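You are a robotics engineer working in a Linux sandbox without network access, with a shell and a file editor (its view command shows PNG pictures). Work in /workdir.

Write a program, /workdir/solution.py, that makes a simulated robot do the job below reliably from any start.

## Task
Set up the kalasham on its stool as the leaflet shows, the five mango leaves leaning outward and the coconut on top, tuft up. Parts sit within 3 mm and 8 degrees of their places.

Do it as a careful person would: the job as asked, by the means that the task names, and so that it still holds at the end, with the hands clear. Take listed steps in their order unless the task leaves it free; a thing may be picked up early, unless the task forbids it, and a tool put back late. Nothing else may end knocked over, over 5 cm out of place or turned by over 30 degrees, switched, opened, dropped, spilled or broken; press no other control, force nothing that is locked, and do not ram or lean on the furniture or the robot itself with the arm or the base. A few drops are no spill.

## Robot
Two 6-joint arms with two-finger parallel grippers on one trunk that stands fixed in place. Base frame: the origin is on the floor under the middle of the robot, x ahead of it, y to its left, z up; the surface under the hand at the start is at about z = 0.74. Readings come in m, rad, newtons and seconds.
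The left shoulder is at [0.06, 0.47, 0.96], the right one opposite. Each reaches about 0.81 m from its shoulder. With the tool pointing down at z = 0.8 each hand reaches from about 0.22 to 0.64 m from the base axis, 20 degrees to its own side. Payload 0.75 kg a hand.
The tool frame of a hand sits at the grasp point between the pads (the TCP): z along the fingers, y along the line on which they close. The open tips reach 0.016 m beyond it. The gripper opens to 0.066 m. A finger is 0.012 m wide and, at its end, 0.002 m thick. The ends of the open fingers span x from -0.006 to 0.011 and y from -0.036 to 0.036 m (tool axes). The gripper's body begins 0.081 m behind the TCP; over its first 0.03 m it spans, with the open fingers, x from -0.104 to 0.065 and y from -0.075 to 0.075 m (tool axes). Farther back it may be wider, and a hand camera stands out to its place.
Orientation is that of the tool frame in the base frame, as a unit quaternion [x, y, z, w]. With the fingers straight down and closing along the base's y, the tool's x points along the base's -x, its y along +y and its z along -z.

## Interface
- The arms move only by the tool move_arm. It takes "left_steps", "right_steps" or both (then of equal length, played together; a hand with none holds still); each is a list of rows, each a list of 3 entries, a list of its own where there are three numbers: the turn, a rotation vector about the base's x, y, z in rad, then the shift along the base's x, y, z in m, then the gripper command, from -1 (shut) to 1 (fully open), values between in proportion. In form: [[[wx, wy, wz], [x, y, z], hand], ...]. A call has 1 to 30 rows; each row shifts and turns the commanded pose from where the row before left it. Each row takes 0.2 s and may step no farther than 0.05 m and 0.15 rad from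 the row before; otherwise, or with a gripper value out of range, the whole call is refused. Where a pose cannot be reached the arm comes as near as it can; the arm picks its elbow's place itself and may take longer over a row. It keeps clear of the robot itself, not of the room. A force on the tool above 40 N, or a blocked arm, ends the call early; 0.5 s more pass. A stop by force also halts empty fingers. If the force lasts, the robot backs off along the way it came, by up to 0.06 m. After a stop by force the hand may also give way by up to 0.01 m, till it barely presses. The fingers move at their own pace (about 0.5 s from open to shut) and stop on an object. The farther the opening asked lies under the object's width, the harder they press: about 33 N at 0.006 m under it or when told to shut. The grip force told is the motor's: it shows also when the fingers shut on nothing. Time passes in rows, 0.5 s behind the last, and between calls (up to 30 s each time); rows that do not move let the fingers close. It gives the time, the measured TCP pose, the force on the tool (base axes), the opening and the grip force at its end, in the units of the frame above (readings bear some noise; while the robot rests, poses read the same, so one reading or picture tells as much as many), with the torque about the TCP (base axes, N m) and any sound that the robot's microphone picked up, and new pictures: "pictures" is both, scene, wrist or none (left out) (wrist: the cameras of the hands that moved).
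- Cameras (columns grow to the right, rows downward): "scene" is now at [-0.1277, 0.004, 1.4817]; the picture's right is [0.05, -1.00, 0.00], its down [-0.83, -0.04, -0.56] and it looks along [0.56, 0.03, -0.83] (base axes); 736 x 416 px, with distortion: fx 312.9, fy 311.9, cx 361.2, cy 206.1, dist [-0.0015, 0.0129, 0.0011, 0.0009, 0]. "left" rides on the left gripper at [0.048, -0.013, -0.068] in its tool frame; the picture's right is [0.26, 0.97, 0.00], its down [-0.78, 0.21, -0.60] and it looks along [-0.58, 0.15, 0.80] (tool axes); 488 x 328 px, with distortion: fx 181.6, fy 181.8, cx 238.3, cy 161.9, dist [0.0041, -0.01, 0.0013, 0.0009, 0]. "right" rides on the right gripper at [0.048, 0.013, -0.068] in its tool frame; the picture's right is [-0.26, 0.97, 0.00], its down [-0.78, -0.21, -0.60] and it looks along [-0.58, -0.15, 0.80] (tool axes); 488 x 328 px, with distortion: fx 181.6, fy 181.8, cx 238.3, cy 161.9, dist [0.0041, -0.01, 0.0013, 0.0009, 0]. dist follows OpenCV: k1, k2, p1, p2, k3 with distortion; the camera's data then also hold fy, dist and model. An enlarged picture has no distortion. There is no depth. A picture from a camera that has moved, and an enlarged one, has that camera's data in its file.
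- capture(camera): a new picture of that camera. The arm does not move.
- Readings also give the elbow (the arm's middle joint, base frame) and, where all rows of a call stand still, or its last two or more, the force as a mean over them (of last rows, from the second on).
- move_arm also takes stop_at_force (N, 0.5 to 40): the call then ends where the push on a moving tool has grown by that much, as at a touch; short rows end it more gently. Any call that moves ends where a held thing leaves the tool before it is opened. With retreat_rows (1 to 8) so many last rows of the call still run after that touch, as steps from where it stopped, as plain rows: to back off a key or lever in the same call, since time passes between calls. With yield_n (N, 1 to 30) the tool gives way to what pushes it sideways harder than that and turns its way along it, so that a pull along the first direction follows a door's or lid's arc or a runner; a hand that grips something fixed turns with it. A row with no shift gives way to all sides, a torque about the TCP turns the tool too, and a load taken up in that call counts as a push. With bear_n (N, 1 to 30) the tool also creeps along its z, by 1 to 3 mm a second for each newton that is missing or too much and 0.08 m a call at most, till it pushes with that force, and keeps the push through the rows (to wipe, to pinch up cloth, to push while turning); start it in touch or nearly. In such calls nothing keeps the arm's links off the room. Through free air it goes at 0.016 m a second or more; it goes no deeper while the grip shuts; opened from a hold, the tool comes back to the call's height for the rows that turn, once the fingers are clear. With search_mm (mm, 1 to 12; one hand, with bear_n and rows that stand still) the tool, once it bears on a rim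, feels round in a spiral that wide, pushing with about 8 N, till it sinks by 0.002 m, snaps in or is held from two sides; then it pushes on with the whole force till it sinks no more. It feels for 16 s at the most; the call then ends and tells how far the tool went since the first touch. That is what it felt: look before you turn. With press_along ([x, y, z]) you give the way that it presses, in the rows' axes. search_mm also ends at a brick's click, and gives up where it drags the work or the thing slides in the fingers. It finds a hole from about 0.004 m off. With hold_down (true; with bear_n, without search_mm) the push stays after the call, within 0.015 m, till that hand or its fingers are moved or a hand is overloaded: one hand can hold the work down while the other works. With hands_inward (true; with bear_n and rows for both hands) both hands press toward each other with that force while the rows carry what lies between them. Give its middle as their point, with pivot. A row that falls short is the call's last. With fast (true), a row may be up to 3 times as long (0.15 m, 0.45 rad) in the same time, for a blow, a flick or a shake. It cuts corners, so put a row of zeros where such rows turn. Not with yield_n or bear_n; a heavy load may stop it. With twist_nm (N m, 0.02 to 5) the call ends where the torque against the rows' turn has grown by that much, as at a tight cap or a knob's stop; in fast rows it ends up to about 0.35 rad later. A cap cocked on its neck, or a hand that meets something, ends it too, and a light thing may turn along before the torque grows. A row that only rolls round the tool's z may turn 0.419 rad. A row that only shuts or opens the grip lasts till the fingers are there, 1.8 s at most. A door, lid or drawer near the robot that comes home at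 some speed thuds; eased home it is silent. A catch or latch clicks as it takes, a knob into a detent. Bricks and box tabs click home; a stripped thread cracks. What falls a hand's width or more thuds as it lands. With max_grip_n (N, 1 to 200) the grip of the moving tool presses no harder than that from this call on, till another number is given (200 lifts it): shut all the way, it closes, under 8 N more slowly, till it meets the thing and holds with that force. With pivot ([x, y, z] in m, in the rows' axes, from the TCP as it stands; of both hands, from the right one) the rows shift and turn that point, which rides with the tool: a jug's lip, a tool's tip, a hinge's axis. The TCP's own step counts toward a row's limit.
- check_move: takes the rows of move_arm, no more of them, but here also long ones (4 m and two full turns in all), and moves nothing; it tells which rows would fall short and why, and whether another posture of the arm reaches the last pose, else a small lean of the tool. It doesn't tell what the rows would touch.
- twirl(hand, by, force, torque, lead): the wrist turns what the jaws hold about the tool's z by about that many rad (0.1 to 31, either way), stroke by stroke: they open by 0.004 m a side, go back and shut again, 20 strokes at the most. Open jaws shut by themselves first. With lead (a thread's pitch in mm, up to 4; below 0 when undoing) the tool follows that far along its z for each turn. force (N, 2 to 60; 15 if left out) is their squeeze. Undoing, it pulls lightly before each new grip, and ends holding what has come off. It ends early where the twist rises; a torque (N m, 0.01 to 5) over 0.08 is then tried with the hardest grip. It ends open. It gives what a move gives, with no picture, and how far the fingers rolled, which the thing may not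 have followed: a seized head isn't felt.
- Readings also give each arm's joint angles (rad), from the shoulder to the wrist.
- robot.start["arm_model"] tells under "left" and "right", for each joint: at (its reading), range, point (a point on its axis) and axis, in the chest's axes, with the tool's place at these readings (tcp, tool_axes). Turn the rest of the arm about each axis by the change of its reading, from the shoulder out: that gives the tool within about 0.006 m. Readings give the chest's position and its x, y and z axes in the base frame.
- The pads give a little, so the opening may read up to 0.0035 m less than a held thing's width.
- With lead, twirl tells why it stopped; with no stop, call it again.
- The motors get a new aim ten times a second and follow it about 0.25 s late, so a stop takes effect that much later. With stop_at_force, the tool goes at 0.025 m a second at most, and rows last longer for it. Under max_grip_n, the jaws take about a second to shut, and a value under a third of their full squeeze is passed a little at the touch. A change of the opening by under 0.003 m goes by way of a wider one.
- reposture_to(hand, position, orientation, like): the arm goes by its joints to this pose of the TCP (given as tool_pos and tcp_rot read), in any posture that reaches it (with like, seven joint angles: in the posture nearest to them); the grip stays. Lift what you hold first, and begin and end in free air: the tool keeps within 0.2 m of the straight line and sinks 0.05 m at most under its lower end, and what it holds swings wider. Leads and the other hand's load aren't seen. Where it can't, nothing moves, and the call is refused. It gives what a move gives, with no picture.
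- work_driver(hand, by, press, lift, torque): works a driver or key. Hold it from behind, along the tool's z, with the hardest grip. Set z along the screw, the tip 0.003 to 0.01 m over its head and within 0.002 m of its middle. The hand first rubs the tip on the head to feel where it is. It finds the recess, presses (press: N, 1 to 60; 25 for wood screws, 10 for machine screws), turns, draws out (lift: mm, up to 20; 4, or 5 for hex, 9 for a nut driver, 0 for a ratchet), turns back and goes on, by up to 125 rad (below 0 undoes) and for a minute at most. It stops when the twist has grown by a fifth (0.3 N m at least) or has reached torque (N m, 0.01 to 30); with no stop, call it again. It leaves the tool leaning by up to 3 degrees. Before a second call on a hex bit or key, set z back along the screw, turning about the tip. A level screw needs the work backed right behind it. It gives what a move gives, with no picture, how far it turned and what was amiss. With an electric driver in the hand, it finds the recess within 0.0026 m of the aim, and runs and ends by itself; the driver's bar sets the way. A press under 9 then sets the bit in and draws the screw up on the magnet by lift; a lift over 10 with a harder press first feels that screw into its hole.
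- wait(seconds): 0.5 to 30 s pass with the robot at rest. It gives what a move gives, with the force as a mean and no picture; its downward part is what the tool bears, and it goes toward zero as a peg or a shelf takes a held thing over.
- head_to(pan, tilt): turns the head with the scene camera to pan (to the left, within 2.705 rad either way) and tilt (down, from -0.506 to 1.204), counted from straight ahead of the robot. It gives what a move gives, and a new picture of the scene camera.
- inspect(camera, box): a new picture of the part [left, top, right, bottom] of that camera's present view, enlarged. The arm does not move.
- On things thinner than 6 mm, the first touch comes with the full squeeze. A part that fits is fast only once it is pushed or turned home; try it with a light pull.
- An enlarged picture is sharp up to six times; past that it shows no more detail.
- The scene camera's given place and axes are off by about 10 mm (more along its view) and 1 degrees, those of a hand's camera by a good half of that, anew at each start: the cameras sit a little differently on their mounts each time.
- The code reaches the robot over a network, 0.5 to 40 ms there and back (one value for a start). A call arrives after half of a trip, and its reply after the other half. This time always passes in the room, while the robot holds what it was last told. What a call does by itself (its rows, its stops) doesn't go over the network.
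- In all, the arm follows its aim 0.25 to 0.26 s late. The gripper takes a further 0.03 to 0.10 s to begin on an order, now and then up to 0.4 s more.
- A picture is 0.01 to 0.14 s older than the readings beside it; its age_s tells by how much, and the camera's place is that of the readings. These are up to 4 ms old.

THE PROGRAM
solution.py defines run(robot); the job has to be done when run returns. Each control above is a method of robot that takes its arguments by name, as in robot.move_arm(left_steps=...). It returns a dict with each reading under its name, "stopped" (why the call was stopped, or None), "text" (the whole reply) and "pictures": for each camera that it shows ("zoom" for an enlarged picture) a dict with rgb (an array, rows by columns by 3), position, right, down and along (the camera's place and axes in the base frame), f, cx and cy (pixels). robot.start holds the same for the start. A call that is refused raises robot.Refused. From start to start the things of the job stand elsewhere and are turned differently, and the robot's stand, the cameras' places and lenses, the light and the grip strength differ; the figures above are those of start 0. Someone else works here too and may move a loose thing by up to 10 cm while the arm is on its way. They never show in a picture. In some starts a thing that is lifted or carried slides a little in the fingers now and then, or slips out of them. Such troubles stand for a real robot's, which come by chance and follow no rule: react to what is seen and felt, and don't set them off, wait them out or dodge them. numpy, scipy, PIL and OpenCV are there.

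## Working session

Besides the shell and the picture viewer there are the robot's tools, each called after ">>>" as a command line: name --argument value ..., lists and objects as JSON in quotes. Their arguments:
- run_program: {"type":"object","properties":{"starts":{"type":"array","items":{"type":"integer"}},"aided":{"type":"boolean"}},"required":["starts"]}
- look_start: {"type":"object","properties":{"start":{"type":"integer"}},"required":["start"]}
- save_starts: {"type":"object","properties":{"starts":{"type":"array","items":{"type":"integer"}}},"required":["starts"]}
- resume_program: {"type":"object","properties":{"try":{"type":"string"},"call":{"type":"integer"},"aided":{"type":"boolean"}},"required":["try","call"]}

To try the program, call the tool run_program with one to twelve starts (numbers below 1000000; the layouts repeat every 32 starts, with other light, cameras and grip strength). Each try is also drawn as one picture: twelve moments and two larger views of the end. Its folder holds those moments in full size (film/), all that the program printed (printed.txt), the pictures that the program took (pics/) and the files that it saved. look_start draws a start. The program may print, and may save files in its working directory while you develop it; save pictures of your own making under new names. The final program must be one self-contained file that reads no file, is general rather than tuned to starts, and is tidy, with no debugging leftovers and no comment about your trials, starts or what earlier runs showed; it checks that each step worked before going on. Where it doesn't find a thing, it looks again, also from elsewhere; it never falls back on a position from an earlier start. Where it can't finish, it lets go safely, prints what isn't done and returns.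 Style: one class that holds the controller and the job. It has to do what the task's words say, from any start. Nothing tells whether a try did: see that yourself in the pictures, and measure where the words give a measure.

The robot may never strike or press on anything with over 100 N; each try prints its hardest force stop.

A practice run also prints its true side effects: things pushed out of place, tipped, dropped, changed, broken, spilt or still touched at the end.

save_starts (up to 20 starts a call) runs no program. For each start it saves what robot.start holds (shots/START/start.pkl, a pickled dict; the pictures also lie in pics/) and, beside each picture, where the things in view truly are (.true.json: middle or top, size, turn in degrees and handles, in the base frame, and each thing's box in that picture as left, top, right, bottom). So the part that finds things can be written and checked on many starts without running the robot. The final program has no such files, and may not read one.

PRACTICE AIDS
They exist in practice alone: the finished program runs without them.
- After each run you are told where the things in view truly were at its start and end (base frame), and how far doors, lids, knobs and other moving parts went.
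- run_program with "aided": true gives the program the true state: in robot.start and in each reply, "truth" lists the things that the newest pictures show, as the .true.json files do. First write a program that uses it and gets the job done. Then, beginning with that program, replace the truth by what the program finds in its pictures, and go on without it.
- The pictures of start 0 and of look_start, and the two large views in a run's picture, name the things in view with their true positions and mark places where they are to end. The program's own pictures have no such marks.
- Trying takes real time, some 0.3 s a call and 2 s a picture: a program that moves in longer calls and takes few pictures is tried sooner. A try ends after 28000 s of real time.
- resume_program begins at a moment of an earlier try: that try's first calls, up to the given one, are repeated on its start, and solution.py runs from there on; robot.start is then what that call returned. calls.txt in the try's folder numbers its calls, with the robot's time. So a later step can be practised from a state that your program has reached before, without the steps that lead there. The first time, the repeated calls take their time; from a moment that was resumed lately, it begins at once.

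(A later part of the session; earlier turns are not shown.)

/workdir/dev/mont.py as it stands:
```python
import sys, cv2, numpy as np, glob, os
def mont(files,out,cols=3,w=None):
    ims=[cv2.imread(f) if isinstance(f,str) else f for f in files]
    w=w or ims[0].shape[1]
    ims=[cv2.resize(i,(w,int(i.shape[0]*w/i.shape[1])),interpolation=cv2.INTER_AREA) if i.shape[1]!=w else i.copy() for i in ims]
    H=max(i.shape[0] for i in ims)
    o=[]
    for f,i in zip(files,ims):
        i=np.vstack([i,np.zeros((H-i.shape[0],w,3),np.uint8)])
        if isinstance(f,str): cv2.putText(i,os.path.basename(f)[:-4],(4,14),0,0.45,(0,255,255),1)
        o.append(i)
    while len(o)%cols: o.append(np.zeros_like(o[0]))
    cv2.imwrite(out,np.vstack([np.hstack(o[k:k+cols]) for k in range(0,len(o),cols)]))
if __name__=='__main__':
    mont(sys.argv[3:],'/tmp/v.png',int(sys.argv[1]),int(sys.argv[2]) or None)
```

```bash
cd /workdir; cat src/a_math.py src/b_arm.py src/c_solids.py
```

```text
"""Sets up the kalasham on its stool: pot ring, pot, marigold ring, leaf collar, five leaves, coconut."""
from contextlib import suppress
from functools import cache

import cv2
import numpy as np
from scipy.interpolate import CubicSpline, PchipInterpolator
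from scipy.ndimage import distance_transform_edt, gaussian_filter1d, maximum_filter1d
from scipy.optimize import least_squares
from scipy.spatial import ConvexHull, cKDTree
from scipy.spatial.transform import Rotation

MM = 0.001
DEG = np.pi / 180
EX, EY, UP = np.eye(3)


# ---------------------------------------------------------------- frames

def unit(v):
    v = np.asarray(v, float)
    return v / np.maximum(length(v), 1e-12)[..., None]


def length(v):
    return np.sqrt(np.einsum('...i,...i', v, v))


def rot(v):
    return cv2.Rodrigues(np.asarray(v, float))[0]


def spin(axis, a):
    """Rotations about a coordinate axis."""
    i, j = (axis + 1) % 3, (axis + 2) % 3
    R = np.zeros(np.shape(a) + (3, 3))
    R[..., axis, axis] = 1
    R[..., i, i] = R[..., j, j] = np.cos(a)
    R[..., j, i], R[..., i, j] = np.sin(a), -np.sin(a)
    return R


def rotvec(R):
    return Rotation.from_matrix(R).as_rotvec()


def angle(a, b):
    return np.arccos(np.clip((unit(a) * unit(b)).sum(-1), -1, 1))


def wrap(a, period=2 * np.pi):
    return (a + period / 2) % period - period / 2


def heading(a):
    return np.stack([np.cos(a), np.sin(a), 0 * a], -1)


def bearing(v):
    return np.arctan2(v[..., 1], v[..., 0])


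def swing(a, b):
    """The shortest rotation that takes direction a to direction b."""
    return rot(unit(np.cross(a, b)) * angle(a, b))


def axes(z, y):
    """A rotation with the given z axis, its y axis as near to y as can be."""
    z = unit(z)
    x = unit(np.cross(y, z))
    return np.stack(np.broadcast_arrays(x, np.cross(z, x), z), -1)


def frame(R=np.eye(3), p=(0, 0, 0)):
    T = np.zeros(np.broadcast_shapes(np.shape(R)[:-2], np.shape(p)[:-1]) + (4, 4))
    T[..., :3, :3], T[..., :3, 3], T[..., 3, 3] = R, p, 1
    return T


def inverse(T):
    R = np.swapaxes(T[..., :3, :3], -1, -2)
    return frame(R, -(R @ T[..., :3, 3:])[..., 0])


def carry(T, P):
    """Points of a frame in its parent; several frames give several sets of points."""
    P = np.asarray(P, float)
    origin = T[..., :3, 3] if P.ndim == 1 else T[..., None, :3, 3]
    return P @ np.swapaxes(T[..., :3, :3], -1, -2) + origin


def into(T, P):
    return carry(inverse(T), P)


def shifted(T, d):
    return frame(T[..., :3, :3], T[..., :3, 3] + d)


def turned(T, w, about):
    R = rot(w)
    return frame(R @ T[:3, :3], about + R @ (T[:3, 3] - about))


def combinations(*choices):
    """Every combination of the choices, as one flat array for each."""
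    return [column.ravel() for column in np.meshgrid(*choices, indexing='ij')]


def gap(A, B):
    """Distance and angle between two frames."""
    return length(A[:3, 3] - B[:3, 3]), length(rotvec(A[:3, :3] @ B[:3, :3].T))


# ---------------------------------------------------------------- arms
# Postures are six motor angles: waist, shoulder, elbow, forearm roll, wrist pitch, wrist roll. An arm is
# a dict of its dimensions; its "errors" say how the real one differs from the one that the readings assume.

HANDS = ('left', 'right')
SIDE = {'left': 1.0, 'right': -1.0}
OTHER = {'left': 'right', 'right': 'left'}
LOWEST = np.array([-2.0, -1.2, 0.42, -2.95, 0.22, -2.95])
HIGHEST = np.array([2.0, 1.17, 2.85, 2.95, 2.1, 2.95])
WRIST_TO_TCP = 0.1997
FLANGE = np.array([[0, 0, 1.0], [0, 1, 0], [-1, 0, 0]])
# Expected size of the errors: joint zeros, shoulder place, link lengths, camera shift, camera turn.
ERROR_SPREAD = np.r_[[0.015] * 3, [0.05] * 3, [4 * MM] * 3, [2 * MM] * 3, [6 * MM] * 3, [0.01] * 3]
# How far the soft joints trail their aim, give way per metre of lever, and must move to slide again.
FRICTION = np.array([4.5, 12, 5, 2, 2, 4]) / 1000
SAG = np.array([0, 50, 25, 120, 50, 0]) / 1000
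RUN_UP = np.array([10, 16, 16, 30, 26, 30]) / 1000


def make_arm(hand, mount, errors=np.zeros(len(ERROR_SPREAD))):
    return dict(zero=errors[:6], shoulder=np.array([0.06, 0.47 * SIDE[hand], 0.96]) + errors[6:9],
                links=np.array([0.06, 0.3, 0.3]) + errors[9:12],
                mount=frame(rot(errors[15:18]) @ mount[:3, :3], mount[:3, 3] + errors[12:15]))


def linkage(arm, q):
    """Tool frames and elbow places for postures."""
    q = np.asarray(q, float) + arm['zero']
    ahead, upper, fore = arm['links']
    waist = spin(2, q[..., 0])
    elbow = arm['shoulder'] + waist @ spin(1, q[..., 1]) @ np.array([ahead, 0, upper])
    forearm = waist @ spin(1, q[..., 1] + q[..., 2] - np.pi / 2)
    hand = forearm @ spin(0, q[..., 3]) @ spin(1, q[..., 4]) @ spin(0, q[..., 5])
    return frame(hand @ FLANGE, elbow + forearm[..., 0] * fore + hand[..., 0] * WRIST_TO_TCP), elbow


def postures(arm, T, flip=1.0):
    """Postures for tool frames, elbow up; a frame out of reach gives a straight elbow."""
    ahead, upper, fore = arm['links']
    long, bend = np.hypot(ahead, upper), np.arctan2(ahead, upper)
    wrist = T[..., :3, 3] - T[..., :3, 2] * WRIST_TO_TCP - arm['shoulder']
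    waist = np.arctan2(wrist[..., 1], wrist[..., 0])
    fold = np.arccos(np.clip((length(wrist) ** 2 - long ** 2 - fore ** 2) / (2 * long * fore), -1, 1))
    shoulder = (np.arctan2(length(wrist[..., :2]), wrist[..., 2]) - bend
                - np.arctan2(fore * np.sin(fold), long + fore * np.cos(fold)))
    M = spin(1, np.pi / 2 - shoulder - fold - bend) @ spin(2, -waist) @ T[..., :3, :3] @ FLANGE.T
    return np.stack([waist, shoulder, fold + bend, np.arctan2(flip * M[..., 1, 0], -flip * M[..., 2, 0]),
                     flip * np.arccos(np.clip(M[..., 0, 0], -1, 1)),
                     np.arctan2(flip * M[..., 0, 1], flip * M[..., 0, 2])], -1) - arm['zero']


def levers(arm, q, point):
    """How fast each joint raises a point of the tool."""
    return (carry(linkage(arm, q + 1e-4 * np.eye(6))[0], point) - carry(linkage(arm, q)[0], point))[:, 2] / 1e-4


def slack(q):
    """How far postures stay inside the working range of the joints (below 0: outside)."""
    return np.minimum(q - LOWEST, HIGHEST - q).min(-1)


def rest_posture(hand):
    return np.array([-0.1 * SIDE[hand], -0.3, 1.6, 0, 1.6, 0])


def travel(a, b):
    """A measure of the way between postures, about in metres."""
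    return length((a - b) * [0.5, 0.5, 0.35, 0.12, 0.2, 0.08])


# ---------------------------------------------------------------- solids
# A solid is a dict: "distance" (signed, from points in its frame), "edges" (what an eye at a given
# place sees of it: points, tangents and kinds), "skin" (points on it), "middle" and "reach".

PLAIN, GREEN, VEIN = 0, 1, 2
TABLE, FELT = 0.74, 0.749
WIDEST = 0.066
WORK_AREA = np.array([(x, y, z) for x in (0.19, 0.88) for y in (-0.58, 0.58) for z in (TABLE, 0.88)])


def box_distance(P, middle, half):
    d = np.abs(P - middle) - half
    return length(np.maximum(d, 0)) + np.minimum(np.maximum(np.maximum(d[..., 0], d[..., 1]), d[..., 2]), 0)


def box_skin(middle, half, pitch):
    grid = np.meshgrid(*[np.linspace(-h, h, int(2 * h / pitch) + 2) for h in half], indexing='ij')
    P = np.stack(grid, -1).reshape(-1, 3)
    return P[(np.abs(P) > np.array(half) - 1e-9).any(1)] + middle


def resample(line, count):
    line = np.asarray(line, float)
    s = np.r_[0, np.cumsum(length(np.diff(line, axis=0)))]
    return np.column_stack([np.interp(np.linspace(0, s[-1], count), s, c) for c in line.T])


def stroke(line, count, kind=PLAIN):
    """Edge samples along a polyline, without its very ends."""
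    P = resample(line, count + 1)
    return (P[1:] + P[:-1]) / 2, unit(P[1:] - P[:-1]), np.full(count, kind)


def circle(radius, z, count=48, middle=(0, 0, 0)):
    a = np.arange(count) * 2 * np.pi / count
    return radius * heading(a) + z * UP + middle, heading(a + np.pi / 2), np.full(count, PLAIN)


def joined(strokes):
    return tuple(np.concatenate(part) for part in zip(*strokes))


def solid(distance, edges, skin):
    middle = (skin.min(0) + skin.max(0)) / 2
    sparse = skin[np.unique(np.rint(skin / (9 * MM)) @ [1e6, 1e3, 1], return_index=True)[1]]
    return dict(distance=distance, edges=edges, skin=skin, sparse=sparse, middle=middle, reach=length(skin - middle).max(),
                corners=box_skin(middle, skin.max(0) - middle, 9.0))


def lathe(outline, creases, flanks):
    """A turned solid from its closed (r, z) outline, its sharp circles and its smooth outer flanks."""
    outline = np.array(outline, float)
    cell, low = 0.25 * MM, outline[:, 1].min() - 20 * MM
    size = ((outline.max(0) + 20 * MM - [0, low]) / cell).astype(int)
    mask = np.zeros(size[::-1], np.uint8)
    cv2.fillPoly(mask, [np.round((outline - [0, low]) / cell * 16).astype(np.int32)], 1, shift=4)
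    table = (distance_transform_edt(1 - mask) - distance_transform_edt(mask) + mask) * cell

    def distance(P):
        at = np.stack([np.hypot(P[..., 0], P[..., 1]), P[..., 2] - low], -1) / cell
        inside = np.clip(at, 0, size - 1)
        i = np.rint(inside).astype(int)
        return table[i[..., 1], i[..., 0]] + length(at - inside) * cell * 0.7

    fixed = [circle(r, z) for r, z in creases]
    sides = [stroke(np.array(line, float), count)[:2] for line, count in flanks]

    def edges(eye):
        found = list(fixed)
        for P, T in sides:
            (r, z), (tr, tz) = P.T, T.T
            c = (r - tr * (z - eye[2]) / np.where(np.abs(tz) < 1e-6, 1e-6, tz)) / max(np.hypot(*eye[:2]), 1e-6)
            for sign in (-1, 1):
                out = heading(bearing(eye) + sign * np.arccos(np.clip(c, -1, 1)))
                points = r[:, None] * out + z[:, None] * UP
                normal = tz[:, None] * out - tr[:, None] * UP
                keep = np.abs(c) < 0.985
                found.append((points[keep], unit(np.cross(normal, points - eye))[keep], np.full(keep.sum(), PLAIN)))
        return joined(found)

    ring = resample(np.vstack([outline, outline[:1]]), int(length(np.diff(outline, axis=0)).sum() / (5 * MM)) + 2)
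    skin = np.vstack([circle(r, z, int(r * 2 * np.pi / (5 * MM)) + 1)[0] for r, z in ring])
    return solid(distance, edges, skin)


def smooth(points, count=40):
    """A rounded curve through a few (r, z) points."""
    points = np.array(points, float)
    s = np.r_[0, np.cumsum(length(np.diff(points, axis=0)))]
    return CubicSpline(s, points)(np.linspace(0, s[-1], count))


def rectangle(half_x, half_y, z, counts, x=0.0):
    corners = np.array([[-1, -1], [1, -1], [1, 1], [-1, 1], [-1, -1]]) * [half_x, half_y] + [x, 0]
    return [stroke([[*a, z], [*b, z]], counts[i % 2]) for i, (a, b) in enumerate(zip(corners, corners[1:]))]


def make_collar(flange=52.5, under=16.0, deck=19.0, cup=(29.7, 26.4, 24.0), bore=(20.1, 14.0), spigot=22.6,
                at=44.45, half=(4.5, 7.2), top=33.0):
    outline = [(bore[0], 0), (spigot, 0), (spigot, under), (flange, under), (flange, deck), (cup[0], deck),
               (cup[0], cup[2]), (cup[1], cup[2]), bore]
    body = lathe(np.array(outline) * MM,
                 np.array([(flange, under), (flange, deck), (cup[0], cup[2]), (cup[1], cup[2]), (bore[0], 0),
                           (spigot, 0)]) * MM, [])
    turns = [rot(UP * k * 72 * DEG) for k in range(5)]
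    middle, size = np.array([at, 0, (deck + top) / 2]) * MM, np.array([*half, (top - deck) / 2]) * MM
    lines = rectangle(*half, top, (4, 6), at)
    lines += [stroke([(at + i * half[0], j * half[1], deck + 1), (at + i * half[0], j * half[1], top - 1)], 5)
              for i in (-1, 1) for j in (-1, 1)]
    P, T, kind = joined(lines)
    sockets = [(P @ R.T * MM, T @ R.T, kind) for R in turns]

    def distance(P):
        a = wrap(np.arctan2(P[..., 1], P[..., 0]), 72 * DEG)
        r = np.hypot(P[..., 0], P[..., 1])
        folded = np.stack([r * np.cos(a), r * np.sin(a), P[..., 2]], -1)
        return np.minimum(body['distance'](P), box_distance(folded, middle, size))

    skin = np.vstack([body['skin']] + [box_skin(middle, size, 5 * MM) @ R.T for R in turns])
    return solid(distance, lambda eye: joined([body['edges'](eye)] + sockets), skin)


def make_leaf(stem=(1.45, 4.1, 24.8), span=92.8, lean=(29.5, 44.7, 57.6), fold=(0.11, 0.45), vein=0.8,
              widths=(5.5, 9.45, 12.2, 15.75, 17.3, 16.1, 12.9, 7.9, 1.0)):
    """The stem stands on the origin along z; the blade leans toward x, its rims folded up a little."""
    s = np.linspace(0, 1, 161)
    tilt = np.polyval(np.polyfit([0, 0.5, 1], lean, 2), s) * DEG
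    along = np.column_stack([np.sin(tilt), 0 * s, np.cos(tilt)])
    outward = np.cross(EY, along)
    spine = (stem[2] * UP + np.vstack([[0, 0, 0], np.cumsum(along[1:] + along[:-1], 0) * span / 320])) * MM
    half = PchipInterpolator([0, 0.06, 0.125, 0.25, 0.4, 0.55, 0.7, 0.85, 1], widths)(s) * MM
    size = np.array([stem[0], stem[1], stem[2] / 2]) * MM
    grid = np.stack(np.meshgrid(*[np.arange(-40, 130) * MM] * 2, indexing='ij'), -1)
    nearest = cKDTree(spine[:, ::2]).query(grid)[1]

    def surface(i, y):
        return spine[i] + y[:, None] * EY - fold[0] * np.abs(y)[:, None] * outward[i]

    def distance(P):
        cell = np.clip(P[..., ::2] / MM + 40.5, 0, 169).astype(int)
        i = nearest[cell[..., 0], cell[..., 1]]
        d, y = P - spine[i], np.abs(P[..., 1])
        beside = np.maximum(y - half[i], np.abs((d * along[i]).sum(-1)) - 1.2 * MM)
        above = np.abs((d * outward[i]).sum(-1) + fold[0] * np.minimum(y, half[i])) - 0.9 * MM
        blade = np.hypot(np.maximum(above, 0), np.maximum(beside, 0)) + np.minimum(np.maximum(above, beside), 0)
        return np.minimum(blade, box_distance(P, size[2] * UP, size))

    def edges(eye):
        found = []
        i = np.arange(0, 161, 5)
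        for side in (1, -1):
            rim = surface(i, side * half[i])
            normal = outward[i] + side * fold[0] * EY
            facing = np.sign(((rim - eye) * normal).sum(1))
            flank = np.sign((rim - eye) @ EY * side)
            P, T, kind = stroke(rim + (facing * flank)[:, None] * normal * fold[1] * MM, 30, GREEN)
            found.append((P, T * (side * np.interp(np.linspace(0, 160, 30), i, facing))[:, None], kind))
        P, T, kind = stroke(spine[8:140] - vein * MM * outward[8:140], 16, VEIN)
        seen = (unit(eye - P) * np.cross(T, EY)).sum(1) > 0.25
        found.append((P[seen], T[seen], kind[seen]))
        near = np.sign(eye[:2] + 1e-9)
        for corner in (near * [1, -1], near * [-1, 1]):
            found.append(stroke([[*(corner * size[:2]), 3 * MM], [*(corner * size[:2]), 2 * size[2] - MM]], 14))
        foot = near[0] * np.sign(eye[2] + 1e-9) * size[0] * 0.5
        found.append(stroke([[foot, -size[1] * 0.7, 0], [foot, size[1] * 0.7, 0]], 4))
        return joined(found)

    rows = [(i, y) for i in range(0, 161, 5) for y in np.linspace(-half[i], half[i], int(half[i] / (1.5 * MM)) + 2)]
    blade = surface(*[np.array(column) for column in zip(*rows)])
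    stalk = box_skin(size[2] * UP, size, 4 * MM)
    return dict(solid(distance, edges, np.vstack([blade, stalk])), spine=spine, along=along, half=half, blade=blade,
                stalk=stalk)


def make_ring(outer=35.0, inner=30.0, half=11.0, bevel=1.2):
    """The origin is in its middle."""
    outline = [(inner, -half), (outer - bevel, -half), (outer, bevel - half), (outer, half - bevel), (outer - bevel, half),
               (inner, half)]
    creases = [(inner, -half), (inner, half), (outer, bevel - half), (outer, half - bevel)]
    return lathe(np.array(outline) * MM, np.array(creases) * MM, [(np.array([(outer, 2 - half), (outer, half - 2)]) * MM, 6)])


def make_pot(foot=(26.0, 4.0), belly=(32.2, 39.8, 47.7, 49.9, 45.8, 36.9, 30.1), neck=(27.5, 27.5), lip=34.2,
             mouth=(31.05, 24.5, 91.7), top=99.0):
    side = smooth(np.column_stack([belly + neck, (5, 14, 28, 43, 58, 69, 75, 81, 89)]))
    outline = np.vstack([[(0, 0), (foot[0], 0), foot], side, [(lip, top), (mouth[0], top), mouth[1:], (mouth[1], 78),
                                                               (44, 50), (40, 22), (24, 5), (0, 5)]])
    return lathe(outline * MM, np.array([(lip, top), (mouth[0], top), mouth[1:]]) * MM, [(side * MM, 44)])


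def make_marigold(radius=43.8, tube=8.0):
    """The origin is in its middle."""
    a = np.linspace(-np.pi, np.pi, 61)
    shape = lathe(np.column_stack([radius + tube * np.cos(a), tube * np.sin(a)]) * MM, [], [])

    def edges(eye):
        P, T, kind = circle(radius * MM, 0, 60)
        out = unit(np.cross(T, P - eye)) * tube * MM
        return joined([(P + out, T, kind), (P - out, T, kind)])

    return dict(shape, edges=edges)


def make_coconut(body=(12.4, 24.4, 35.1, 40.9, 40.8, 35.3, 27.6, 17.6), tuft=(14.6, 14.0, 14.2, 13.4), top=136.0):
    side = smooth(np.column_stack([body + tuft, (0, 8, 21, 38, 53, 68, 81, 93, 103, 113, 123, top - 3)]), 60)
    outline = np.vstack([[(0, 0)], side, [(tuft[-1] - 4, top), (0, top)]])
    return lathe(outline * MM, np.array([(tuft[-1] - 4, top)]) * MM, [(side * MM, 60)])


def make_block(half, middle=(0, 0, 0), pitch=6 * MM):
    half, middle = np.array(half) * MM, np.array(middle) * MM
    lines = []
    for axis in range(3):
        for signs in ([1, 1], [1, -1], [-1, 1], [-1, -1]):
            ends = [middle + half * np.insert(signs, axis, end) for end in (-1, 1)]
            lines.append(stroke(ends, int(min(2 * half[axis] / pitch, 60)) + 1))
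    lines = joined(lines)
    return solid(lambda P: box_distance(P, middle, half), lambda eye: lines, box_skin(middle, half, pitch))


def make_stool(side=144.0, slab=19.5, recess=35.6, depth=6.0):
    """The origin is in the middle of its top."""
    top = make_block((side / 2, side / 2, slab / 2), (0, 0, -slab / 2))
    whole = make_block((side / 2, side / 2, 15), (0, 0, -15))
    lines = joined([top['edges'](None), circle(recess * MM, 0), circle(recess * MM, -depth * MM)])

    def distance(P):
        hollow = np.minimum(recess * MM - length(P[..., :2]), P[..., 2] + depth * MM)
        return np.maximum(whole['distance'](P), hollow)

    return solid(distance, lambda eye: lines, whole['skin'])


# The gripper's parts in the tool's frame, in mm. A finger's y counts from its pad.
FINGER = np.array([(x, y, z) for xs, ys, z in (((-3, 9), (0, 2), 16), ((-29, 35), (2, 25), -52), ((-30, 33), (2, 27), -81))
                   for x in xs for y in ys]) * MM
FINGER_FACES = np.unique(ConvexHull(FINGER).equations.round(6), axis=0)
HOUSING = np.array([((0, 0, -94), (24, 76, 13)), ((48, 0, -78), (17, 23, 13)), ((-65, 0, -124), (39, 24, 24)),
                    ((0, 0, -163), (34, 32, 58))]) * MM


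def finger_distance(P, opening):
    P = np.stack([P[..., 0], np.abs(P[..., 1]) - opening / 2, P[..., 2]], -1)
    return (P @ FINGER_FACES[:, :3].T + FINGER_FACES[:, 3]).max(-1)


@cache
def finger_skin():
    """Points on a finger, close together at its tip."""
    rows = []
    for z in 16 * MM - 97 * MM * np.linspace(0, 1, 17) ** 1.7:
        corners = np.column_stack([np.interp(-z, -FINGER[::4, 2], FINGER[k::4, axis]) for k in (0, 1, 3, 2, 0)
                                   for axis in range(3)]).reshape(5, 3)
        rows += [np.linspace(a, b, int(length(b - a) / (5 * MM - z / 10)) + 1, endpoint=False)
                 for a, b in zip(corners, corners[1:])]
    return np.vstack(rows)


def make_fingers(opening):
    skin = finger_skin() + EY * opening / 2
    return dict(solid(lambda P: finger_distance(P, opening), None, np.vstack([skin, skin * [1, -1, 1]])), halo=2 * MM)


@cache
def make_housing():
    return dict(solid(lambda P: np.min([box_distance(P, *box) for box in HOUSING], 0), None,
                      np.vstack([box_skin(*box, 15 * MM) for box in HOUSING])), halo=5 * MM)


@cache
def gripper_probes(size=16):
    """Bunches of points on the shut gripper, how each bunch moves as it opens, and the room each point should have."""
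    def bunches(P):
        if len(P) <= size:
            return [np.resize(P, (size, 3))]
        P = P[np.argsort(P[:, np.ptp(P, axis=0).argmax()], kind='stable')]
        return bunches(P[:len(P) // 2]) + bunches(P[len(P) // 2:])

    finger = np.array(bunches(finger_skin()))
    housing = np.vstack([bunches(box_skin(*box, 18 * MM)) for box in HOUSING])
    margin = np.interp(-finger[..., 2], [-16 * MM, 0, 70 * MM], [0, 0.7 * MM, 6 * MM])
    return (np.vstack([finger, finger * [1, -1, 1], housing]),
            np.repeat([EY / 2, -EY / 2, 0 * EY], [len(finger), len(finger), len(housing)], 0),
            np.vstack([margin, margin, np.full(housing.shape[:2], 9 * MM)]))


def gripper_room(T, opening, things, cap=14 * MM):
    """For each tool frame, the room that the gripper has beyond what it should have, up to cap."""
    P, moves, margin = gripper_probes()
    apart = np.multiply.outer(np.broadcast_to(opening, len(T)), moves)
    middles = P.mean(1)
    extent = (length(P - middles[:, None]) + margin).max(1)
    at_middles = room(carry(T, middles + apart), things, cap + extent.max())
    free = np.minimum(at_middles.min(1) - margin.mean(1)[at_middles.argmin(1)], cap)
    i, j = np.nonzero((at_middles - extent < free[:, None]) & (free[:, None] > -6 * MM))
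    closer = room(carry(T[i], P[j] + apart[i, j][:, None]), things, cap + margin.max()) - margin[j]
    np.minimum.at(free, i, closer.min(1))
    return free


def make_limb(a, b, radius=36 * MM):
    def distance(P):
        share = np.clip((P - a) @ (b - a) / length(b - a) ** 2, 0, 1)
        return length(P - a - share[..., None] * (b - a)) - radius

    corners = box_skin(0, np.full(3, radius), 1)
    return dict(solid(distance, None, np.vstack([a + corners, b + corners])), halo=5 * MM)


def make_shapes():
    return dict(
        ring=make_ring(), pot=make_pot(), marigold=make_marigold(), collar=make_collar(), leaf=make_leaf(),
        coconut=make_coconut(), stool=make_stool(),
        table=make_block((500, 620, 50), (275, 0, -59), 0.5), wall=make_block((1000, 50, 900), (0, -652, 0), 0.5),
        board=make_block((160, 390, 4.5), (0, 0, -4.5), 12 * MM), rack=make_block((15, 122, 8.5), (20, -260, 8.5)),
        stand=make_ring(34.0, 26.0, 9.0), leaflet=dict(make_block((3, 210, 149), (3, 0, 149), 12 * MM), page=True),
        trunk=make_block((150, 600, 440), (0, 0, 440), 0.5))


def room(P, things, cap=30 * MM):
    """Distance from each point to the nearest of the things (solid, frame); farther than cap counts as cap."""
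    flat = P.reshape(-1, 3)
    columns, out = np.ascontiguousarray(flat.T), np.full(len(flat), cap)
    least, most = columns.min(1, initial=9), columns.max(1, initial=-9)
    for shape, T in things:
        corners = carry(T, shape['corners'])
        low, high = corners.min(0) - cap, corners.max(0) + cap
        if (low > most).any() or (high < least).any():
            continue
        near = np.flatnonzero(((columns > low[:, None]) & (columns < high[:, None])).all(0))
        if len(near):
            out[near] = np.minimum(out[near], shape['distance']((flat.take(near, 0) - T[:3, 3]) @ T[:3, :3]))
    return out.reshape(P.shape[:-1])


def lowered(shape, T, way, things, start=25 * MM):
    """The frame moved along a downward way, from a little above, until the solid rests on one of the things."""
    P = carry(T, shape['skin'])
    P = P[P[:, 2] < P[:, 2].min() + 25 * MM]
    way = way / max(-way[2], 0.3)
    steps = np.arange(-start, 2 * start, 3 * MM)
    gaps = room(P[::len(P) // 200 + 1] + steps[:, None, None] * way, things, 6 * MM).min(1)
    free = np.flatnonzero((gaps[:-1] > 0) & (gaps[1:] <= 0))
    if not len(free):
        return T
    i = free[np.abs(steps[free]).argmin()]
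    return shifted(T, (steps[i] + 3 * MM * gaps[i] / (gaps[i] - gaps[i + 1])) * way)
```

```bash
cd /workdir; cat src/d_vision.py; cat dev/dry.py dev/snap.py dev/p1.py dev/fake.py
```

```text
# ---------------------------------------------------------------- pictures
# A view is a dict: "rgb", "T" (the camera's frame: right, down, along), "f", "c" and "blind" (solids
# with their frames that may hide things).

def camera_frame(picture):
    u, _, v = np.linalg.svd(np.column_stack([picture['right'], picture['down'], picture['along']]))
    return frame(u @ v, picture['position'])


def lens_view(picture, T):
    return dict(rgb=picture['rgb'], T=T, f=picture['f'], c=np.array([picture['cx'], picture['cy']]))


def mosaic(views):
    """One view from several that were taken from the same place, their exposures matched where they overlap."""
    f, c = views[0]['f'], np.max([view['c'] for view in views], 0)
    size = tuple(np.max([c - view['c'] + view['rgb'].shape[1::-1] for view in views], 0).astype(int))
    whole, filled = np.zeros((size[1], size[0], 3), np.float32), np.zeros(size[::-1], bool)
    for view in views:
        k = f / view['f']
        place = np.column_stack([k * np.eye(2), c - k * view['c']])
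        tile = cv2.warpAffine(view['rgb'], place, size, flags=cv2.INTER_CUBIC, borderMode=cv2.BORDER_REPLICATE)
        covers = cv2.warpAffine(np.ones(view['rgb'].shape[:2], np.float32), place, size) > 0.99
        both = covers & filled
        gain = whole[both].sum(0) / (tile[both].sum(0) + 1) if both.sum() > 500 else 1.0
        whole[covers & ~filled] = tile[covers & ~filled] * gain
        filled |= covers
    whole *= 150 / np.percentile(whole[::4, ::4, 1], 80)
    return dict(views[0], rgb=np.clip(whole, 0, 255).astype(np.uint8), c=c)


def project(view, P):
    Q = into(view['T'], P)
    return Q[..., :2] / np.maximum(Q[..., 2:], 1e-4) * view['f'] + view['c']


def rays(view, uv):
    d = (np.asarray(uv, float) - view['c']) / view['f']
    return unit(np.concatenate([d, np.ones_like(d[..., :1])], -1) @ view['T'][:3, :3].T)


def on_plane(view, uv, z):
    d, eye = rays(view, uv), view['T'][:3, 3]
    return eye + d * (z - eye[2]) / np.minimum(d[..., 2:], -1e-3)


def in_picture(view, uv, margin=2):
    height, width = view['rgb'].shape[:2]
    return (uv >= margin).all(-1) & (uv[..., 0] < width - 1 - margin) & (uv[..., 1] < height - 1 - margin)


def sample(image, uv):
    flat = uv.reshape(-1, uv.shape[-2], 2).astype(np.float32)
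    out = cv2.remap(image, flat, None, cv2.INTER_LINEAR, borderMode=cv2.BORDER_REPLICATE)
    return out.reshape(uv.shape[:-1] + image.shape[2:])


def tones(view):
    """Greenness, yellowness and brightness, as logarithms, so that shade changes mainly the last."""
    if 'tones' not in view:
        r, g, b = cv2.split(np.log(cv2.GaussianBlur(view['rgb'].astype(np.float32), (0, 0), 0.7) + 12))
        view['tones'] = cv2.merge([1.3 * (g - r), 0.7 * ((g + r) / 2 - b), 0.75 * (0.3 * r + 0.6 * g + 0.1 * b)])
    return view['tones']


def hidden(shape, T, P, eye, margin, pitch):
    """Which of the points the solid hides from the eye."""
    Q, e = into(T, P), into(T, eye)
    d, far = unit(e - Q), length(e - Q)
    nearest = ((shape['middle'] - Q) * d).sum(1)
    chord = (shape['reach'] + abs(margin)) ** 2 - length(Q + d * nearest[:, None] - shape['middle']) ** 2
    chord = np.sqrt(np.maximum(chord, 0))
    t, end = np.maximum(nearest - chord, 1.2 * MM), np.minimum(nearest + chord, far - 5 * MM)
    out, live = np.zeros(len(P), bool), np.flatnonzero(t < end)
    while len(live):
        room = shape['distance'](Q[live] + d[live] * t[live, None]) - margin
        out[live[room < 0]] = True
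        t[live] += np.maximum(room * 0.9, pitch)
        live = live[(room >= 0) & (t[live] < end[live])]
    return out


def before(view, shape, T, things):
    """Those of the things that could hide some of a solid, even if it were a little elsewhere."""
    eye, middle = view['T'][:3, 3], carry(T, shape['middle'])
    line = np.linspace(eye, middle, 40)
    width = np.linspace(0, shape['reach'] + 15 * MM, 40) + length(middle - eye) / 80 + 5 * MM
    return [(other, at) for other, at in things if (other['distance'](into(at, line)) < width).any()]


def outline(view, shape, T, others=()):
    """The edge samples of a solid that show in a view: points, pixels, normals in the picture, kinds."""
    eye = view['T'][:3, 3]
    P, D, kind = shape['edges'](into(T, eye))
    P, D = carry(T, P), D @ T[:3, :3].T
    uv = project(view, P)
    keep = (in_picture(view, uv) | ('wide' in view)) & (length(np.cross(D, unit(P - eye))) > 0.2) & (into(view['T'], P)[:, 2] > 0.02)
    keep[keep] = ~hidden(shape, T, P[keep], eye, -0.3 * MM, 0.9 * MM)
    for other, at in list(view['blind']) + list(others):
        keep[keep] = ~hidden(other, at, P[keep], eye, other.get('halo', -0.3 * MM), 1.2 * MM)
    along = unit(project(view, P + D * 1e-4) - uv)
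    return P[keep], uv[keep], np.column_stack([-along[:, 1], along[:, 0]])[keep], kind[keep]


def edge_strength(view, uv, normal, kind, span):
    """For each sample, how much like its edge the picture is at each pixel along its normal (0 to 1)."""
    steps = np.arange(-span - 2, span + 3)
    across = np.column_stack([normal[:, 1], -normal[:, 0]])
    line = uv[:, None] + steps[:, None] * normal[:, None]
    profile = sum(sample(tones(view), line + k * across[:, None]) for k in (-1.3, 0, 1.3)) / 3
    slope = (profile[:, 3:-1] - profile[:, 1:-3]) / 2
    strength = length(slope)
    green = kind == GREEN
    strength[green] = np.maximum(-slope[green][..., 0], 0) * 0.8 + 0.2 * strength[green]
    light = profile[kind == VEIN][..., 2]
    strength[kind == VEIN] = np.maximum(light[:, 2:-2] - np.maximum(light[:, 4:], light[:, :-4]), 0)
    return strength / (strength + 0.035)


def nearest_edges(strength, width):
    """Offset and strength of the edge that each sample most likely belongs to."""
    span = strength.shape[1] // 2
    left, mid, right = strength[:, :-2], strength[:, 1:-1], strength[:, 2:]
    offset = np.arange(1 - span, span) + 0.5 * (left - right) / np.minimum(left - 2 * mid + right, -1e-6)
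    worth = np.where((mid >= left) & (mid > right) & (mid > 0.27), mid * np.exp(-0.5 * (offset / width) ** 2), 0)
    rows, best = np.arange(len(mid)), worth.argmax(1)
    found = worth[rows, best] > 0
    return np.where(found, offset[rows, best], 0), np.where(found, mid[rows, best], 0)


def doubt(shift, turn):
    """The spread of a pose: standard deviations of its shift (m) and its turn (rad), per axis or for all."""
    return np.diag(np.r_[np.broadcast_to(shift, 3), np.broadcast_to(turn, 3)].astype(float))


def swinging(tool, middle, shift, turn):
    """The spread of a part that may slide between the pads and swing about the line on which they close."""
    R, arm = tool[:3, :3], middle - carry(tool, FINGERTIP)
    turns = R * [turn / 2, turn, turn / 2]
    return np.block([[R * [shift, shift / 2, shift], np.cross(turns.T, arm).T], [np.zeros((3, 3)), turns]])


# How far the head's camera and a hand's may be from where they are thought to be.
VIEW_DOUBT = (doubt(0.5 * MM, 0.1 * DEG), doubt(1.5 * MM, 0.3 * DEG))
SURE = 0.3


def normal_motion(view, P, normal, about):
    """Pixels along each normal per unit of shift, and of turn about a point, of the sampled points."""
    Q = into(view['T'], P)
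    g = np.column_stack([normal, -(normal * Q[:, :2]).sum(1) / Q[:, 2]]) * (view['f'] / Q[:, 2:])
    g = g @ view['T'][:3, :3].T
    return np.hstack([g, np.cross(P - about, g)])


def fit(parts, views, search=True, seed=0):
    """Lays solids (shape, frame, doubt) over the edges in the views; a view's "doubt" lets its camera move.

    Gives for each part a dict: "T", "cov" (of its middle's shift and its turn), "match" (the share of its
    visible edge samples that lie on an edge), "count" and "per_view"; and the views as they were moved.
    """
    rng = np.random.default_rng(seed)
    views = [dict(view, tones=tones(view), blind=[thing for thing in view['blind'] if any(
        before(view, *part[:2], [thing]) for part in parts)]) for view in views]
    spreads = [part[2] for part in parts] + [view.get('doubt', doubt(0, 0)) for view in views]
    pivots = [carry(T, shape['middle']) for shape, T, _ in parts]
    pivots += [pivots[0]] * len(views)
    starts = [part[1] for part in parts] + [view['T'] for view in views]
    size = 6 * len(spreads)
    u = np.zeros(size)

    def linearise(scale, least):
        moves = [S @ x for S, x in zip(spreads, u.reshape(-1, 6))]
        now = [shifted(turned(T, m[3:], c), m[:3]) for T, m, c in zip(starts, moves, pivots)]
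        moved = [dict(view, T=T) for view, T in zip(views, now[len(parts):])]
        found = []
        for k, view in enumerate(moved, len(parts)):
            for i, (shape, _, _) in enumerate(parts):
                others = [(part[0], now[j]) for j, part in enumerate(parts) if j != i]
                P, uv, normal, kind = outline(view, shape, now[i], others)
                J = np.zeros((len(P), size))
                for b, sign in ((i, 1), (k, -1)):
                    J[:, 6 * b:6 * b + 6] = sign * normal_motion(view, P, normal, pivots[b] + moves[b][:3]) @ spreads[b]
                found.append((i, k - len(parts), view, uv, normal, kind, J))
        J = np.vstack([item[6] for item in found])
        if len(J) < 12:
            return now, moved, J, None, None
        span = int(np.clip(3 * scale * np.percentile(length(J), 80), least, 70))
        table = np.vstack([edge_strength(*item[2:6], span) for item in found if len(item[3])])
        return now, moved, J, table, np.vstack([np.tile(item[:2], (len(item[3]), 1)) for item in found])

    for scale in (1.0, 0.45, 0.15) if search else ():
        _, _, J, table, _ = linearise(scale, 5)
        if table is None:
            break
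        span = table.shape[1] // 2
        table = np.maximum(table - gaussian_filter1d(table, 5, axis=1), 0) + 0.25 * table
        mean, root, rows = np.zeros(size), np.eye(size) * scale, np.arange(len(J)) * table.shape[1]
        for _ in range(7):
            tries = mean + rng.standard_normal((500, size)) @ root.T
            tries[0] = mean
            blur = np.clip(np.median(length(J @ root)) / 4, 0.5, 5)
            soft = gaussian_filter1d(maximum_filter1d(table, int(blur) * 2 + 1, axis=1), blur, axis=1).ravel()
            at = np.clip(np.rint((tries @ J.T).astype(np.float32)) + span, 0, 2 * span).astype(int)
            worth = soft[at + rows].mean(1) - 0.002 * ((u + tries) ** 2).sum(1)
            best = tries[np.argsort(-worth)[:40]]
            new = np.average(best, 0, weights=np.linspace(1, 0.1, 40) ** 2)
            spread = (best - new).T @ (best - new) / 40
            root = np.linalg.cholesky(0.8 * spread + 0.2 * root @ root.T + 1e-8 * np.eye(size))
            mean = new
        u = u + mean
    normal_matrix = np.eye(size)
    for width in (3.0, 2.0, 1.3, 1.0):
        _, _, J, table, _ = linearise(0, int(2.5 * width) + 2)
        if table is None:
            break
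        offset, strength = nearest_edges(table, width)
        step = np.zeros(size)
        for _ in range(4):
            w = strength / (1 + ((offset - J @ step) / (0.6 * width)) ** 2) ** 2 * 0.5
            normal_matrix = (J.T * w) @ J + np.eye(size)
            step = np.linalg.solve(normal_matrix, (J.T * w) @ offset - u)
        u = u + step
    now, moved, J, table, owner = linearise(0, 4)
    cov = np.linalg.inv(normal_matrix)
    if table is None:
        good, owner = np.zeros(0), np.zeros((0, 2))
    else:
        offset, strength = nearest_edges(table, 1.0)
        good = (strength > 0) * np.exp(-0.5 * (offset / 0.9) ** 2)
    results = []
    for i in range(len(parts)):
        mine, b = owner[:, 0] == i, slice(6 * i, 6 * i + 6)
        shares = [good[mine & (owner[:, 1] == k)] for k in range(len(views))]
        results.append(dict(T=now[i], cov=spreads[i] @ cov[b, b] @ spreads[i].T, count=int(mine.sum()),
                            match=good[mine].sum() / max(mine.sum(), 1), strain=length(u[b]),
                            per_view=[(x.sum() / max(len(x), 1), len(x)) for x in shares]))
    return results, moved


"runs the job on a kinematic stand-in with blank pictures, to catch slips of the pen"
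import p1, tools
from p1 import *
exec(compile(open('/workdir/dev/rec.py').read(),'rec.py','exec'),tools.__dict__)
from tools import Dev, Recorder, os
def inspect(s,camera,box):
    p=dict(s.start['pictures'][camera]); z=p['rgb'].shape[1]/(box[2]-box[0])
    p.update(rgb=np.full_like(p['rgb'],100),f=p['f']*z,cx=(p['cx']-box[0])*z,cy=(p['cy']-box[1])*z); return dict(pictures=dict(zoom=p))
Fake.inspect=inspect
class Dry(Dev):
    def rated(s,name,result,views): r=super().rated(name,result,views); r['worth']=1; return r
    def see(s,view,kind,near=None): return [n for n in PARTS if kind_of(n)==kind and n in s.at and n not in s.done and length(s.middle(n)-near)<.09]
    def asked(s,hand,q): return linkage(s.nominal[hand],q)[0]
    def pinch(s,hand,tool,grasp): s.gw=grasp['width']; super().pinch(hand,tool,grasp)
    def grip(s,hand,opening): super().grip(hand,opening or s.gw)
tools.fit=lambda parts,views,search=True,seed=0:([dict(T=p[1],match=1,count=50,per_view=[(1,25)]*len(views)) for p in parts],views)
def dry(n,quiet=False):
    w=world(n); os.makedirs('/tmp/dry',exist_ok=True); f=Fake('runs/011_start34'); os.chdir('/tmp/dry')
    k=Dry(Recorder(f)); k.at=w.at; k.robot.truth={}; k.white={c:np.ones(3) for c in k.lens}; fails=0; t0=time.process_time(); log=[]
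    k.snap=k.picture=lambda *a:None
    if quiet: k.say=lambda *a:log.append(a[0])
    for h in HANDS: k.rest(h)
    for step in range(40):
        todo=[x for x in PARTS if x not in k.done]
        if not todo or fails>3: break
        try: k.advance(todo[0])
        except Setback as e: print(n,'SETBACK',todo[0],e); fails+=1
    os.chdir('/workdir'); print(n,'done',len(k.done),'clock %.0f'%k.reply['clock'],'calls',k.robot.n,'cpu %.0f'%(time.process_time()-t0),'pass',log.count('pass'),'put',log.count('put down'),flush=True)
def quiet(n): dry(n,True)
if __name__=='__main__':
    cv2.setNumThreads(1); A=[int(a) for a in sys.argv[1:]]
    if len(A)==1: dry(A[0])
    else:
        from multiprocessing import Pool
        Pool(2).map(quiet,A or range(32),1)
"restores the program's state at a snapshot of a run"
import tools
from tools import *
exec(compile(open('/workdir/dev/rec.py').read(),'rec.py','exec'),tools.__dict__)
from tools import Dev, drawn, TRUE
from functools import cache
SHAPES=make_shapes(); GRASPS={k:make_grasps(k,SHAPES[k]) for k in SEATS}
log_of=cache(load_log)
class Again:
    "gives the logged replies again"
    def __init__(s,folder,n,truth): s.L=log_of(folder); s.n=n; s.truth=truth; s.start=s.L[0][2]
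    def __getattr__(s,name):
        def call(**kw):
            s.n+=1; assert s.L[s.n][0]==name,(s.n,name); r=with_rgb(s.L[s.n][2]); s.truth=r.get('truth') or s.truth; return r
        return call
class Off(Dev):
    def say(s,*a): s.lines.append(' '.join(map(str,a))); s.loud and print(s.lines[-1])
    def snap(s,*a): pass
    def picture(s,tag,names,views):
        items=[(s.shape(n),s.where(n)) for n in names if n in s.at or s.holder(n)]
        if items and s.draw: s.shots.append(np.hstack([drawn(v,items) for v in views]))
    def unpacked(s,d):
        v=dict(d,blind=[(s.shapes[x] if isinstance(x,str) else getattr(tools,x[0])(*x[1:]),T) for x,T in d['blind']])
        if 'rgb' not in v: v['rgb']=cv2.imread(s.robot.L[d['call']][2]['pictures']['zoom']['file'])[...,::-1].copy()
        return v
def restore(file,loud=True,draw=True):
    folder=os.path.dirname(os.path.dirname(file)); state,args,*truth=pickle.load(open(file,'rb')); k=Off.__new__(Off); k.__dict__.update(state)
    k.shapes,k.grasps,k.loud,k.draw,k.lines,k.shots=SHAPES,GRASPS,loud,draw,[],[]; k.robot=Again(folder,int(os.path.basename(file)[:4]),truth[0] if truth else [])
    return k,args
def snaps(run,pat='*'): return sorted(glob.glob(f'/workdir/runs/{run}/snap/{pat}.pkl'))
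def sheet(ims,cols=2,path='/tmp/v.png',scale=1):
    h=max(i.shape[0] for i in ims); w=max(i.shape[1] for i in ims); ims=[np.pad(i,((0,h-i.shape[0]),(0,w-i.shape[1]),(0,0))) for i in ims]; ims+=[0*ims[0]]*(-len(ims)%cols)
    cv2.imwrite(path,cv2.resize(np.vstack([np.hstack(ims[i:i+cols]) for i in range(0,len(ims),cols)]),None,fx=scale,fy=scale,interpolation=cv2.INTER_AREA))
"offline planning statistics on the 32 layouts (true poses; leaves: rolled by guess)"
from tools import *
import json
from fake import Fake
NAME=dict(ring='pot ring',pot='kalasham pot',marigold='marigold',collar='collar',coconut='coconut')
def world(n):
    k=Kalasham(Fake('runs/011_start34')); t=json.load(open(glob.glob(f'shots/{n}/pics/*scene.true.json')[0]))['things']
    b=tr(t,'board')[0]; B=frame(spin(2,b['yaw']*DEG+np.pi/2),np.r_[b['centre'][:2],FELT]); st=tr(t,'stool')[0]
    k.at.update(board=B,table=B,wall=B,rack=B,stand=B@frame(p=(0.08,0.31,0.009)),leaflet=B@frame(spin(1,27*DEG),(0.22,0,-0.009)),stool=frame(spin(2,st['yaw']*DEG),np.r_[st['centre'][:2],STOOL_TOP]))
    rng=np.random.default_rng(n); ground=[(k.shapes[x],B) for x in('table','board','rack')]
    for name,s in NAME.items():
        x=tr(t,s)
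        if not x: x=[dict(centre=[.6,.3,.8],yaw=0,tilt=0)]
        x=x[0]; R=spin(2,x['yaw']*DEG)@spin(1,x['tilt']*DEG); k.at[name]=frame(R,x['centre']-R@k.shapes[name]['middle'])
    for name,x in zip(LEAVES,tr(t,'mango')):
        roll=np.arccos(np.clip(np.cos(x['tilt']*DEG)/np.cos(54.6*DEG),-1,1))*rng.choice([-1,1])
        R=spin(2,x['yaw']*DEG)@(spin(0,roll)@spin(1,54.6*DEG) if x['tilt']>20 else np.eye(3)); T=frame(R,x['centre']-R@k.shapes['leaf']['middle'])
        k.at[name]=lowered(k.shapes['leaf'],T,-UP,ground) if x['tilt']>20 else T
    for h in HANDS: k.wanted[h]=rest_posture(h)
    return k
def one(n):
    k=world(n); txt='%2d '%n; t0=time.process_time()
    for name in PARTS:
        if name not in k.at: continue
        c,h,g=k.best_grasp(name,k.at[name]); txt+='%s '%name[:3]
        if h is None: txt+='NOPICK '; seat=k.next_seats(name)[0]
        else:
            txt+='%s%.1f'%(h[0],c)+('w' if name in LEAVES and g['width']>.02 else 's' if name in LEAVES and g['width']>.0025 else 'f' if name=='pot' and g['width']<.02 else ''); del k.at[name]
            for it in range(3):
                p=k.placing(h,name,g['holds'][None],np.array([g['width']]))[0]
                if p.min()<np.inf: break
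                k.held[h]=(name,inverse(g['holds'])); k.reply=dict(k.reply,**{h+'_grip_width':g['width']})
                if name in LEAVES:
                    m=k.meeting(h); k.held[h]=None
                    if m is None: txt+='>NOMEET'; break
                    h=OTHER[h]; g=m[1]; txt+='>'+h[0]
                else:
                    T=k.spare_place(h); k.held[h]=None
                    if T is None: txt+='>NOSPOT'; break
                    c,h,g=k.best_grasp(name,T); txt+='>%s%.1f'%(h[0],c)
            txt+='(%.1f) '%p.min(); seat=k.next_seats(name)[p.argmin()]
        k.at[name]=seat; k.done.append(name)
    print(txt+'%.0fs'%(time.process_time()-t0),flush=True)
if __name__=='__main__':
    cv2.setNumThreads(1)
    from multiprocessing import Pool
    Pool(2).map(one,[int(a) for a in sys.argv[1:]] or range(32),1)
"A kinematic stand-in for the robot, to catch slips of the pen before a run: pictures are blank."
from tools import *
class Refused(Exception): pass
class Fake:
    Refused=Refused
    def __init__(s,folder):
        s.start=with_rgb(load_log(folder)[0][2]); s.r=dict(s.start); s.k=Kalasham(s); s.q={h:s.k.posture(h) for h in HANDS}; s.T={h:s.k.read_frame(h) for h in HANDS}
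    def move_arm(s,**kw):
        s.r=dict(s.r)
        for h in HANDS:
            for w,d,g in kw.get(h+'_steps',[]):
                assert length(w)<=0.15 and length(d)<=0.05,(w,d)
                s.T[h]=frame(rot(w)@s.T[h][:3,:3],s.T[h][:3,3]+d); s.q[h]=s.q[h]+wrap(postures(s.k.nominal[h],s.T[h])-s.q[h]); s.r[h+'_grip_width']=(g+1)*0.033; s.r['clock']+=0.2
            s.r[h+'_tool_pos']=s.T[h][:3,3]; s.r[h+'_tcp_rot']=Rotation.from_matrix(s.T[h][:3,:3]).as_quat()
            s.r[h+'_joint angles']=np.insert(s.q[h]*np.where([1,0,0,1,0,1],-SIDE[h],1),2,0)
        return s.r
```

```bash
cd /workdir; ls runs/012_start39; grep -v "^ *[0-9]* *[0-9]*s   see" runs/012_start39/printed.txt | head -40; cat dev/ed.py dev/build.sh; sed -n 1,200p dev/tools.py | cut -c1-170 | grep -n "^def \|^class \|^[A-Z_]*=" ; nproc; free -g | head -2
```

```text
calls.txt
film
film.png
fits
log.pkl
pics
printed.txt
snap
solution.py
  54  115s calibrated True [ 0.005 -0.     0.   ]
  57  143s   fit ring 0.63 0.56/144 0.75/154 moved 2.7mm 6.8° err[-2  0  1] tilt 0/0
  57  143s approach left ring w7 tip [-25.  20.   1.] cost 0.3
  60  146s   fit ring 0.64 0.66/103 0.73/154 moved 1.7mm 0.7° err[-1  1  0] tilt 1/0
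  63  154s   settle x3 [-0.1  0.4 -0. ]
  65  157s   grip left miss [0.5 0.4 0.3] -> [0.2 0.2 0.1] w 5.7 F 32.9 lean 15
  68  160s   load ring 0.75 0.75/66 0.83/96 tries 1 shift [0.7 0.3 0.2] turn [ 0. -1.  1.] w 5.6 err[0 1 1] tilt 1/1
  68  160s place left ring
  71  175s   settle x1 [0.5 0.1 0.6]
  73  175s   fit ring 0.68 0.84/35 0.74/100 moved 1.3mm 4.9° err[-1  1  1] tilt 5/5
  73  175s   fit stool 0.72 0.64/134 0.77/169 moved 0.6mm 0.2° err[0 0 0] tilt 0/0
  75  180s   settle x2 [-0.3 -0.4 -1.4]
  77  180s   fit ring 0.73 0.99/15 0.83/116 moved 0.7mm 1.2° err[-1  0  0] tilt 1/1
  77  180s   fit stool 0.68 0.63/124 0.72/165 moved 0.3mm 0.1° err[-1  0  0] tilt 0/0
  79  185s   grip left miss [ 0.6 -2.7  5.4] -> [ 1.3 -4.   5.7] w 15.3 F 0.0 lean 10
  82  187s   fit ring 0.65 0.72/94 0.74/122 moved 3.3mm 6.7° err[0 0 0] tilt 7/7
  82  187s   fit stool 0.74 0.65/148 0.81/172 moved 0.0mm 0.0° err[-1  0  0] tilt 0/0
  82  187s NOT SEATED ring [ 1.3 -1.3  2.7] 6.7°
  82  187s SETBACK the ring does not sit well
  85  195s SETBACK the ring is not where it was
  85  195s cpu 44.299722666
def sub(path,a,b):
    path='/workdir/src/'+path if '/' not in path else path
    s=open(path).read(); assert a in s,(path,a[:60]); open(path,'w').write(s.replace(a,b,1))
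def between(path,a,b,new):
    path='/workdir/src/'+path if '/' not in path else path
    s=open(path).read(); i=s.index(a); j=s.index(b,i) if b else len(s); open(path,'w').write(s[:i]+new+s[j:])
#!/bin/sh
# usage: dev/build.sh [experiment]   (no argument: the final program)
cd /workdir
if [ -n "$1" ]; then cat src/[a-y]_*.py dev/rec.py dev/$1.py > solution.py; else cat src/[a-z]_*.py > solution.py; fi
python3 -c "compile(open('solution.py').read(),'solution.py','exec')"
5:def overlay(view,items,s=2,crop=None,pad=15):
17:def geo_views():
20:def shapefit(make,params,sig,T,views,rounds=5,spread=None):
52:def load_log(folder):
62:def with_rgb(r):
64:def survey_of(folder):
72:def tr(truth,name): return [t for t in truth if name in t['name']]
73:class Replay:
76:def views_of(folder,k=None):
88:def recal(folder):
2
               total        used        free      shared  buff/cache   available
Mem:               3           0           3           0           0           3
```

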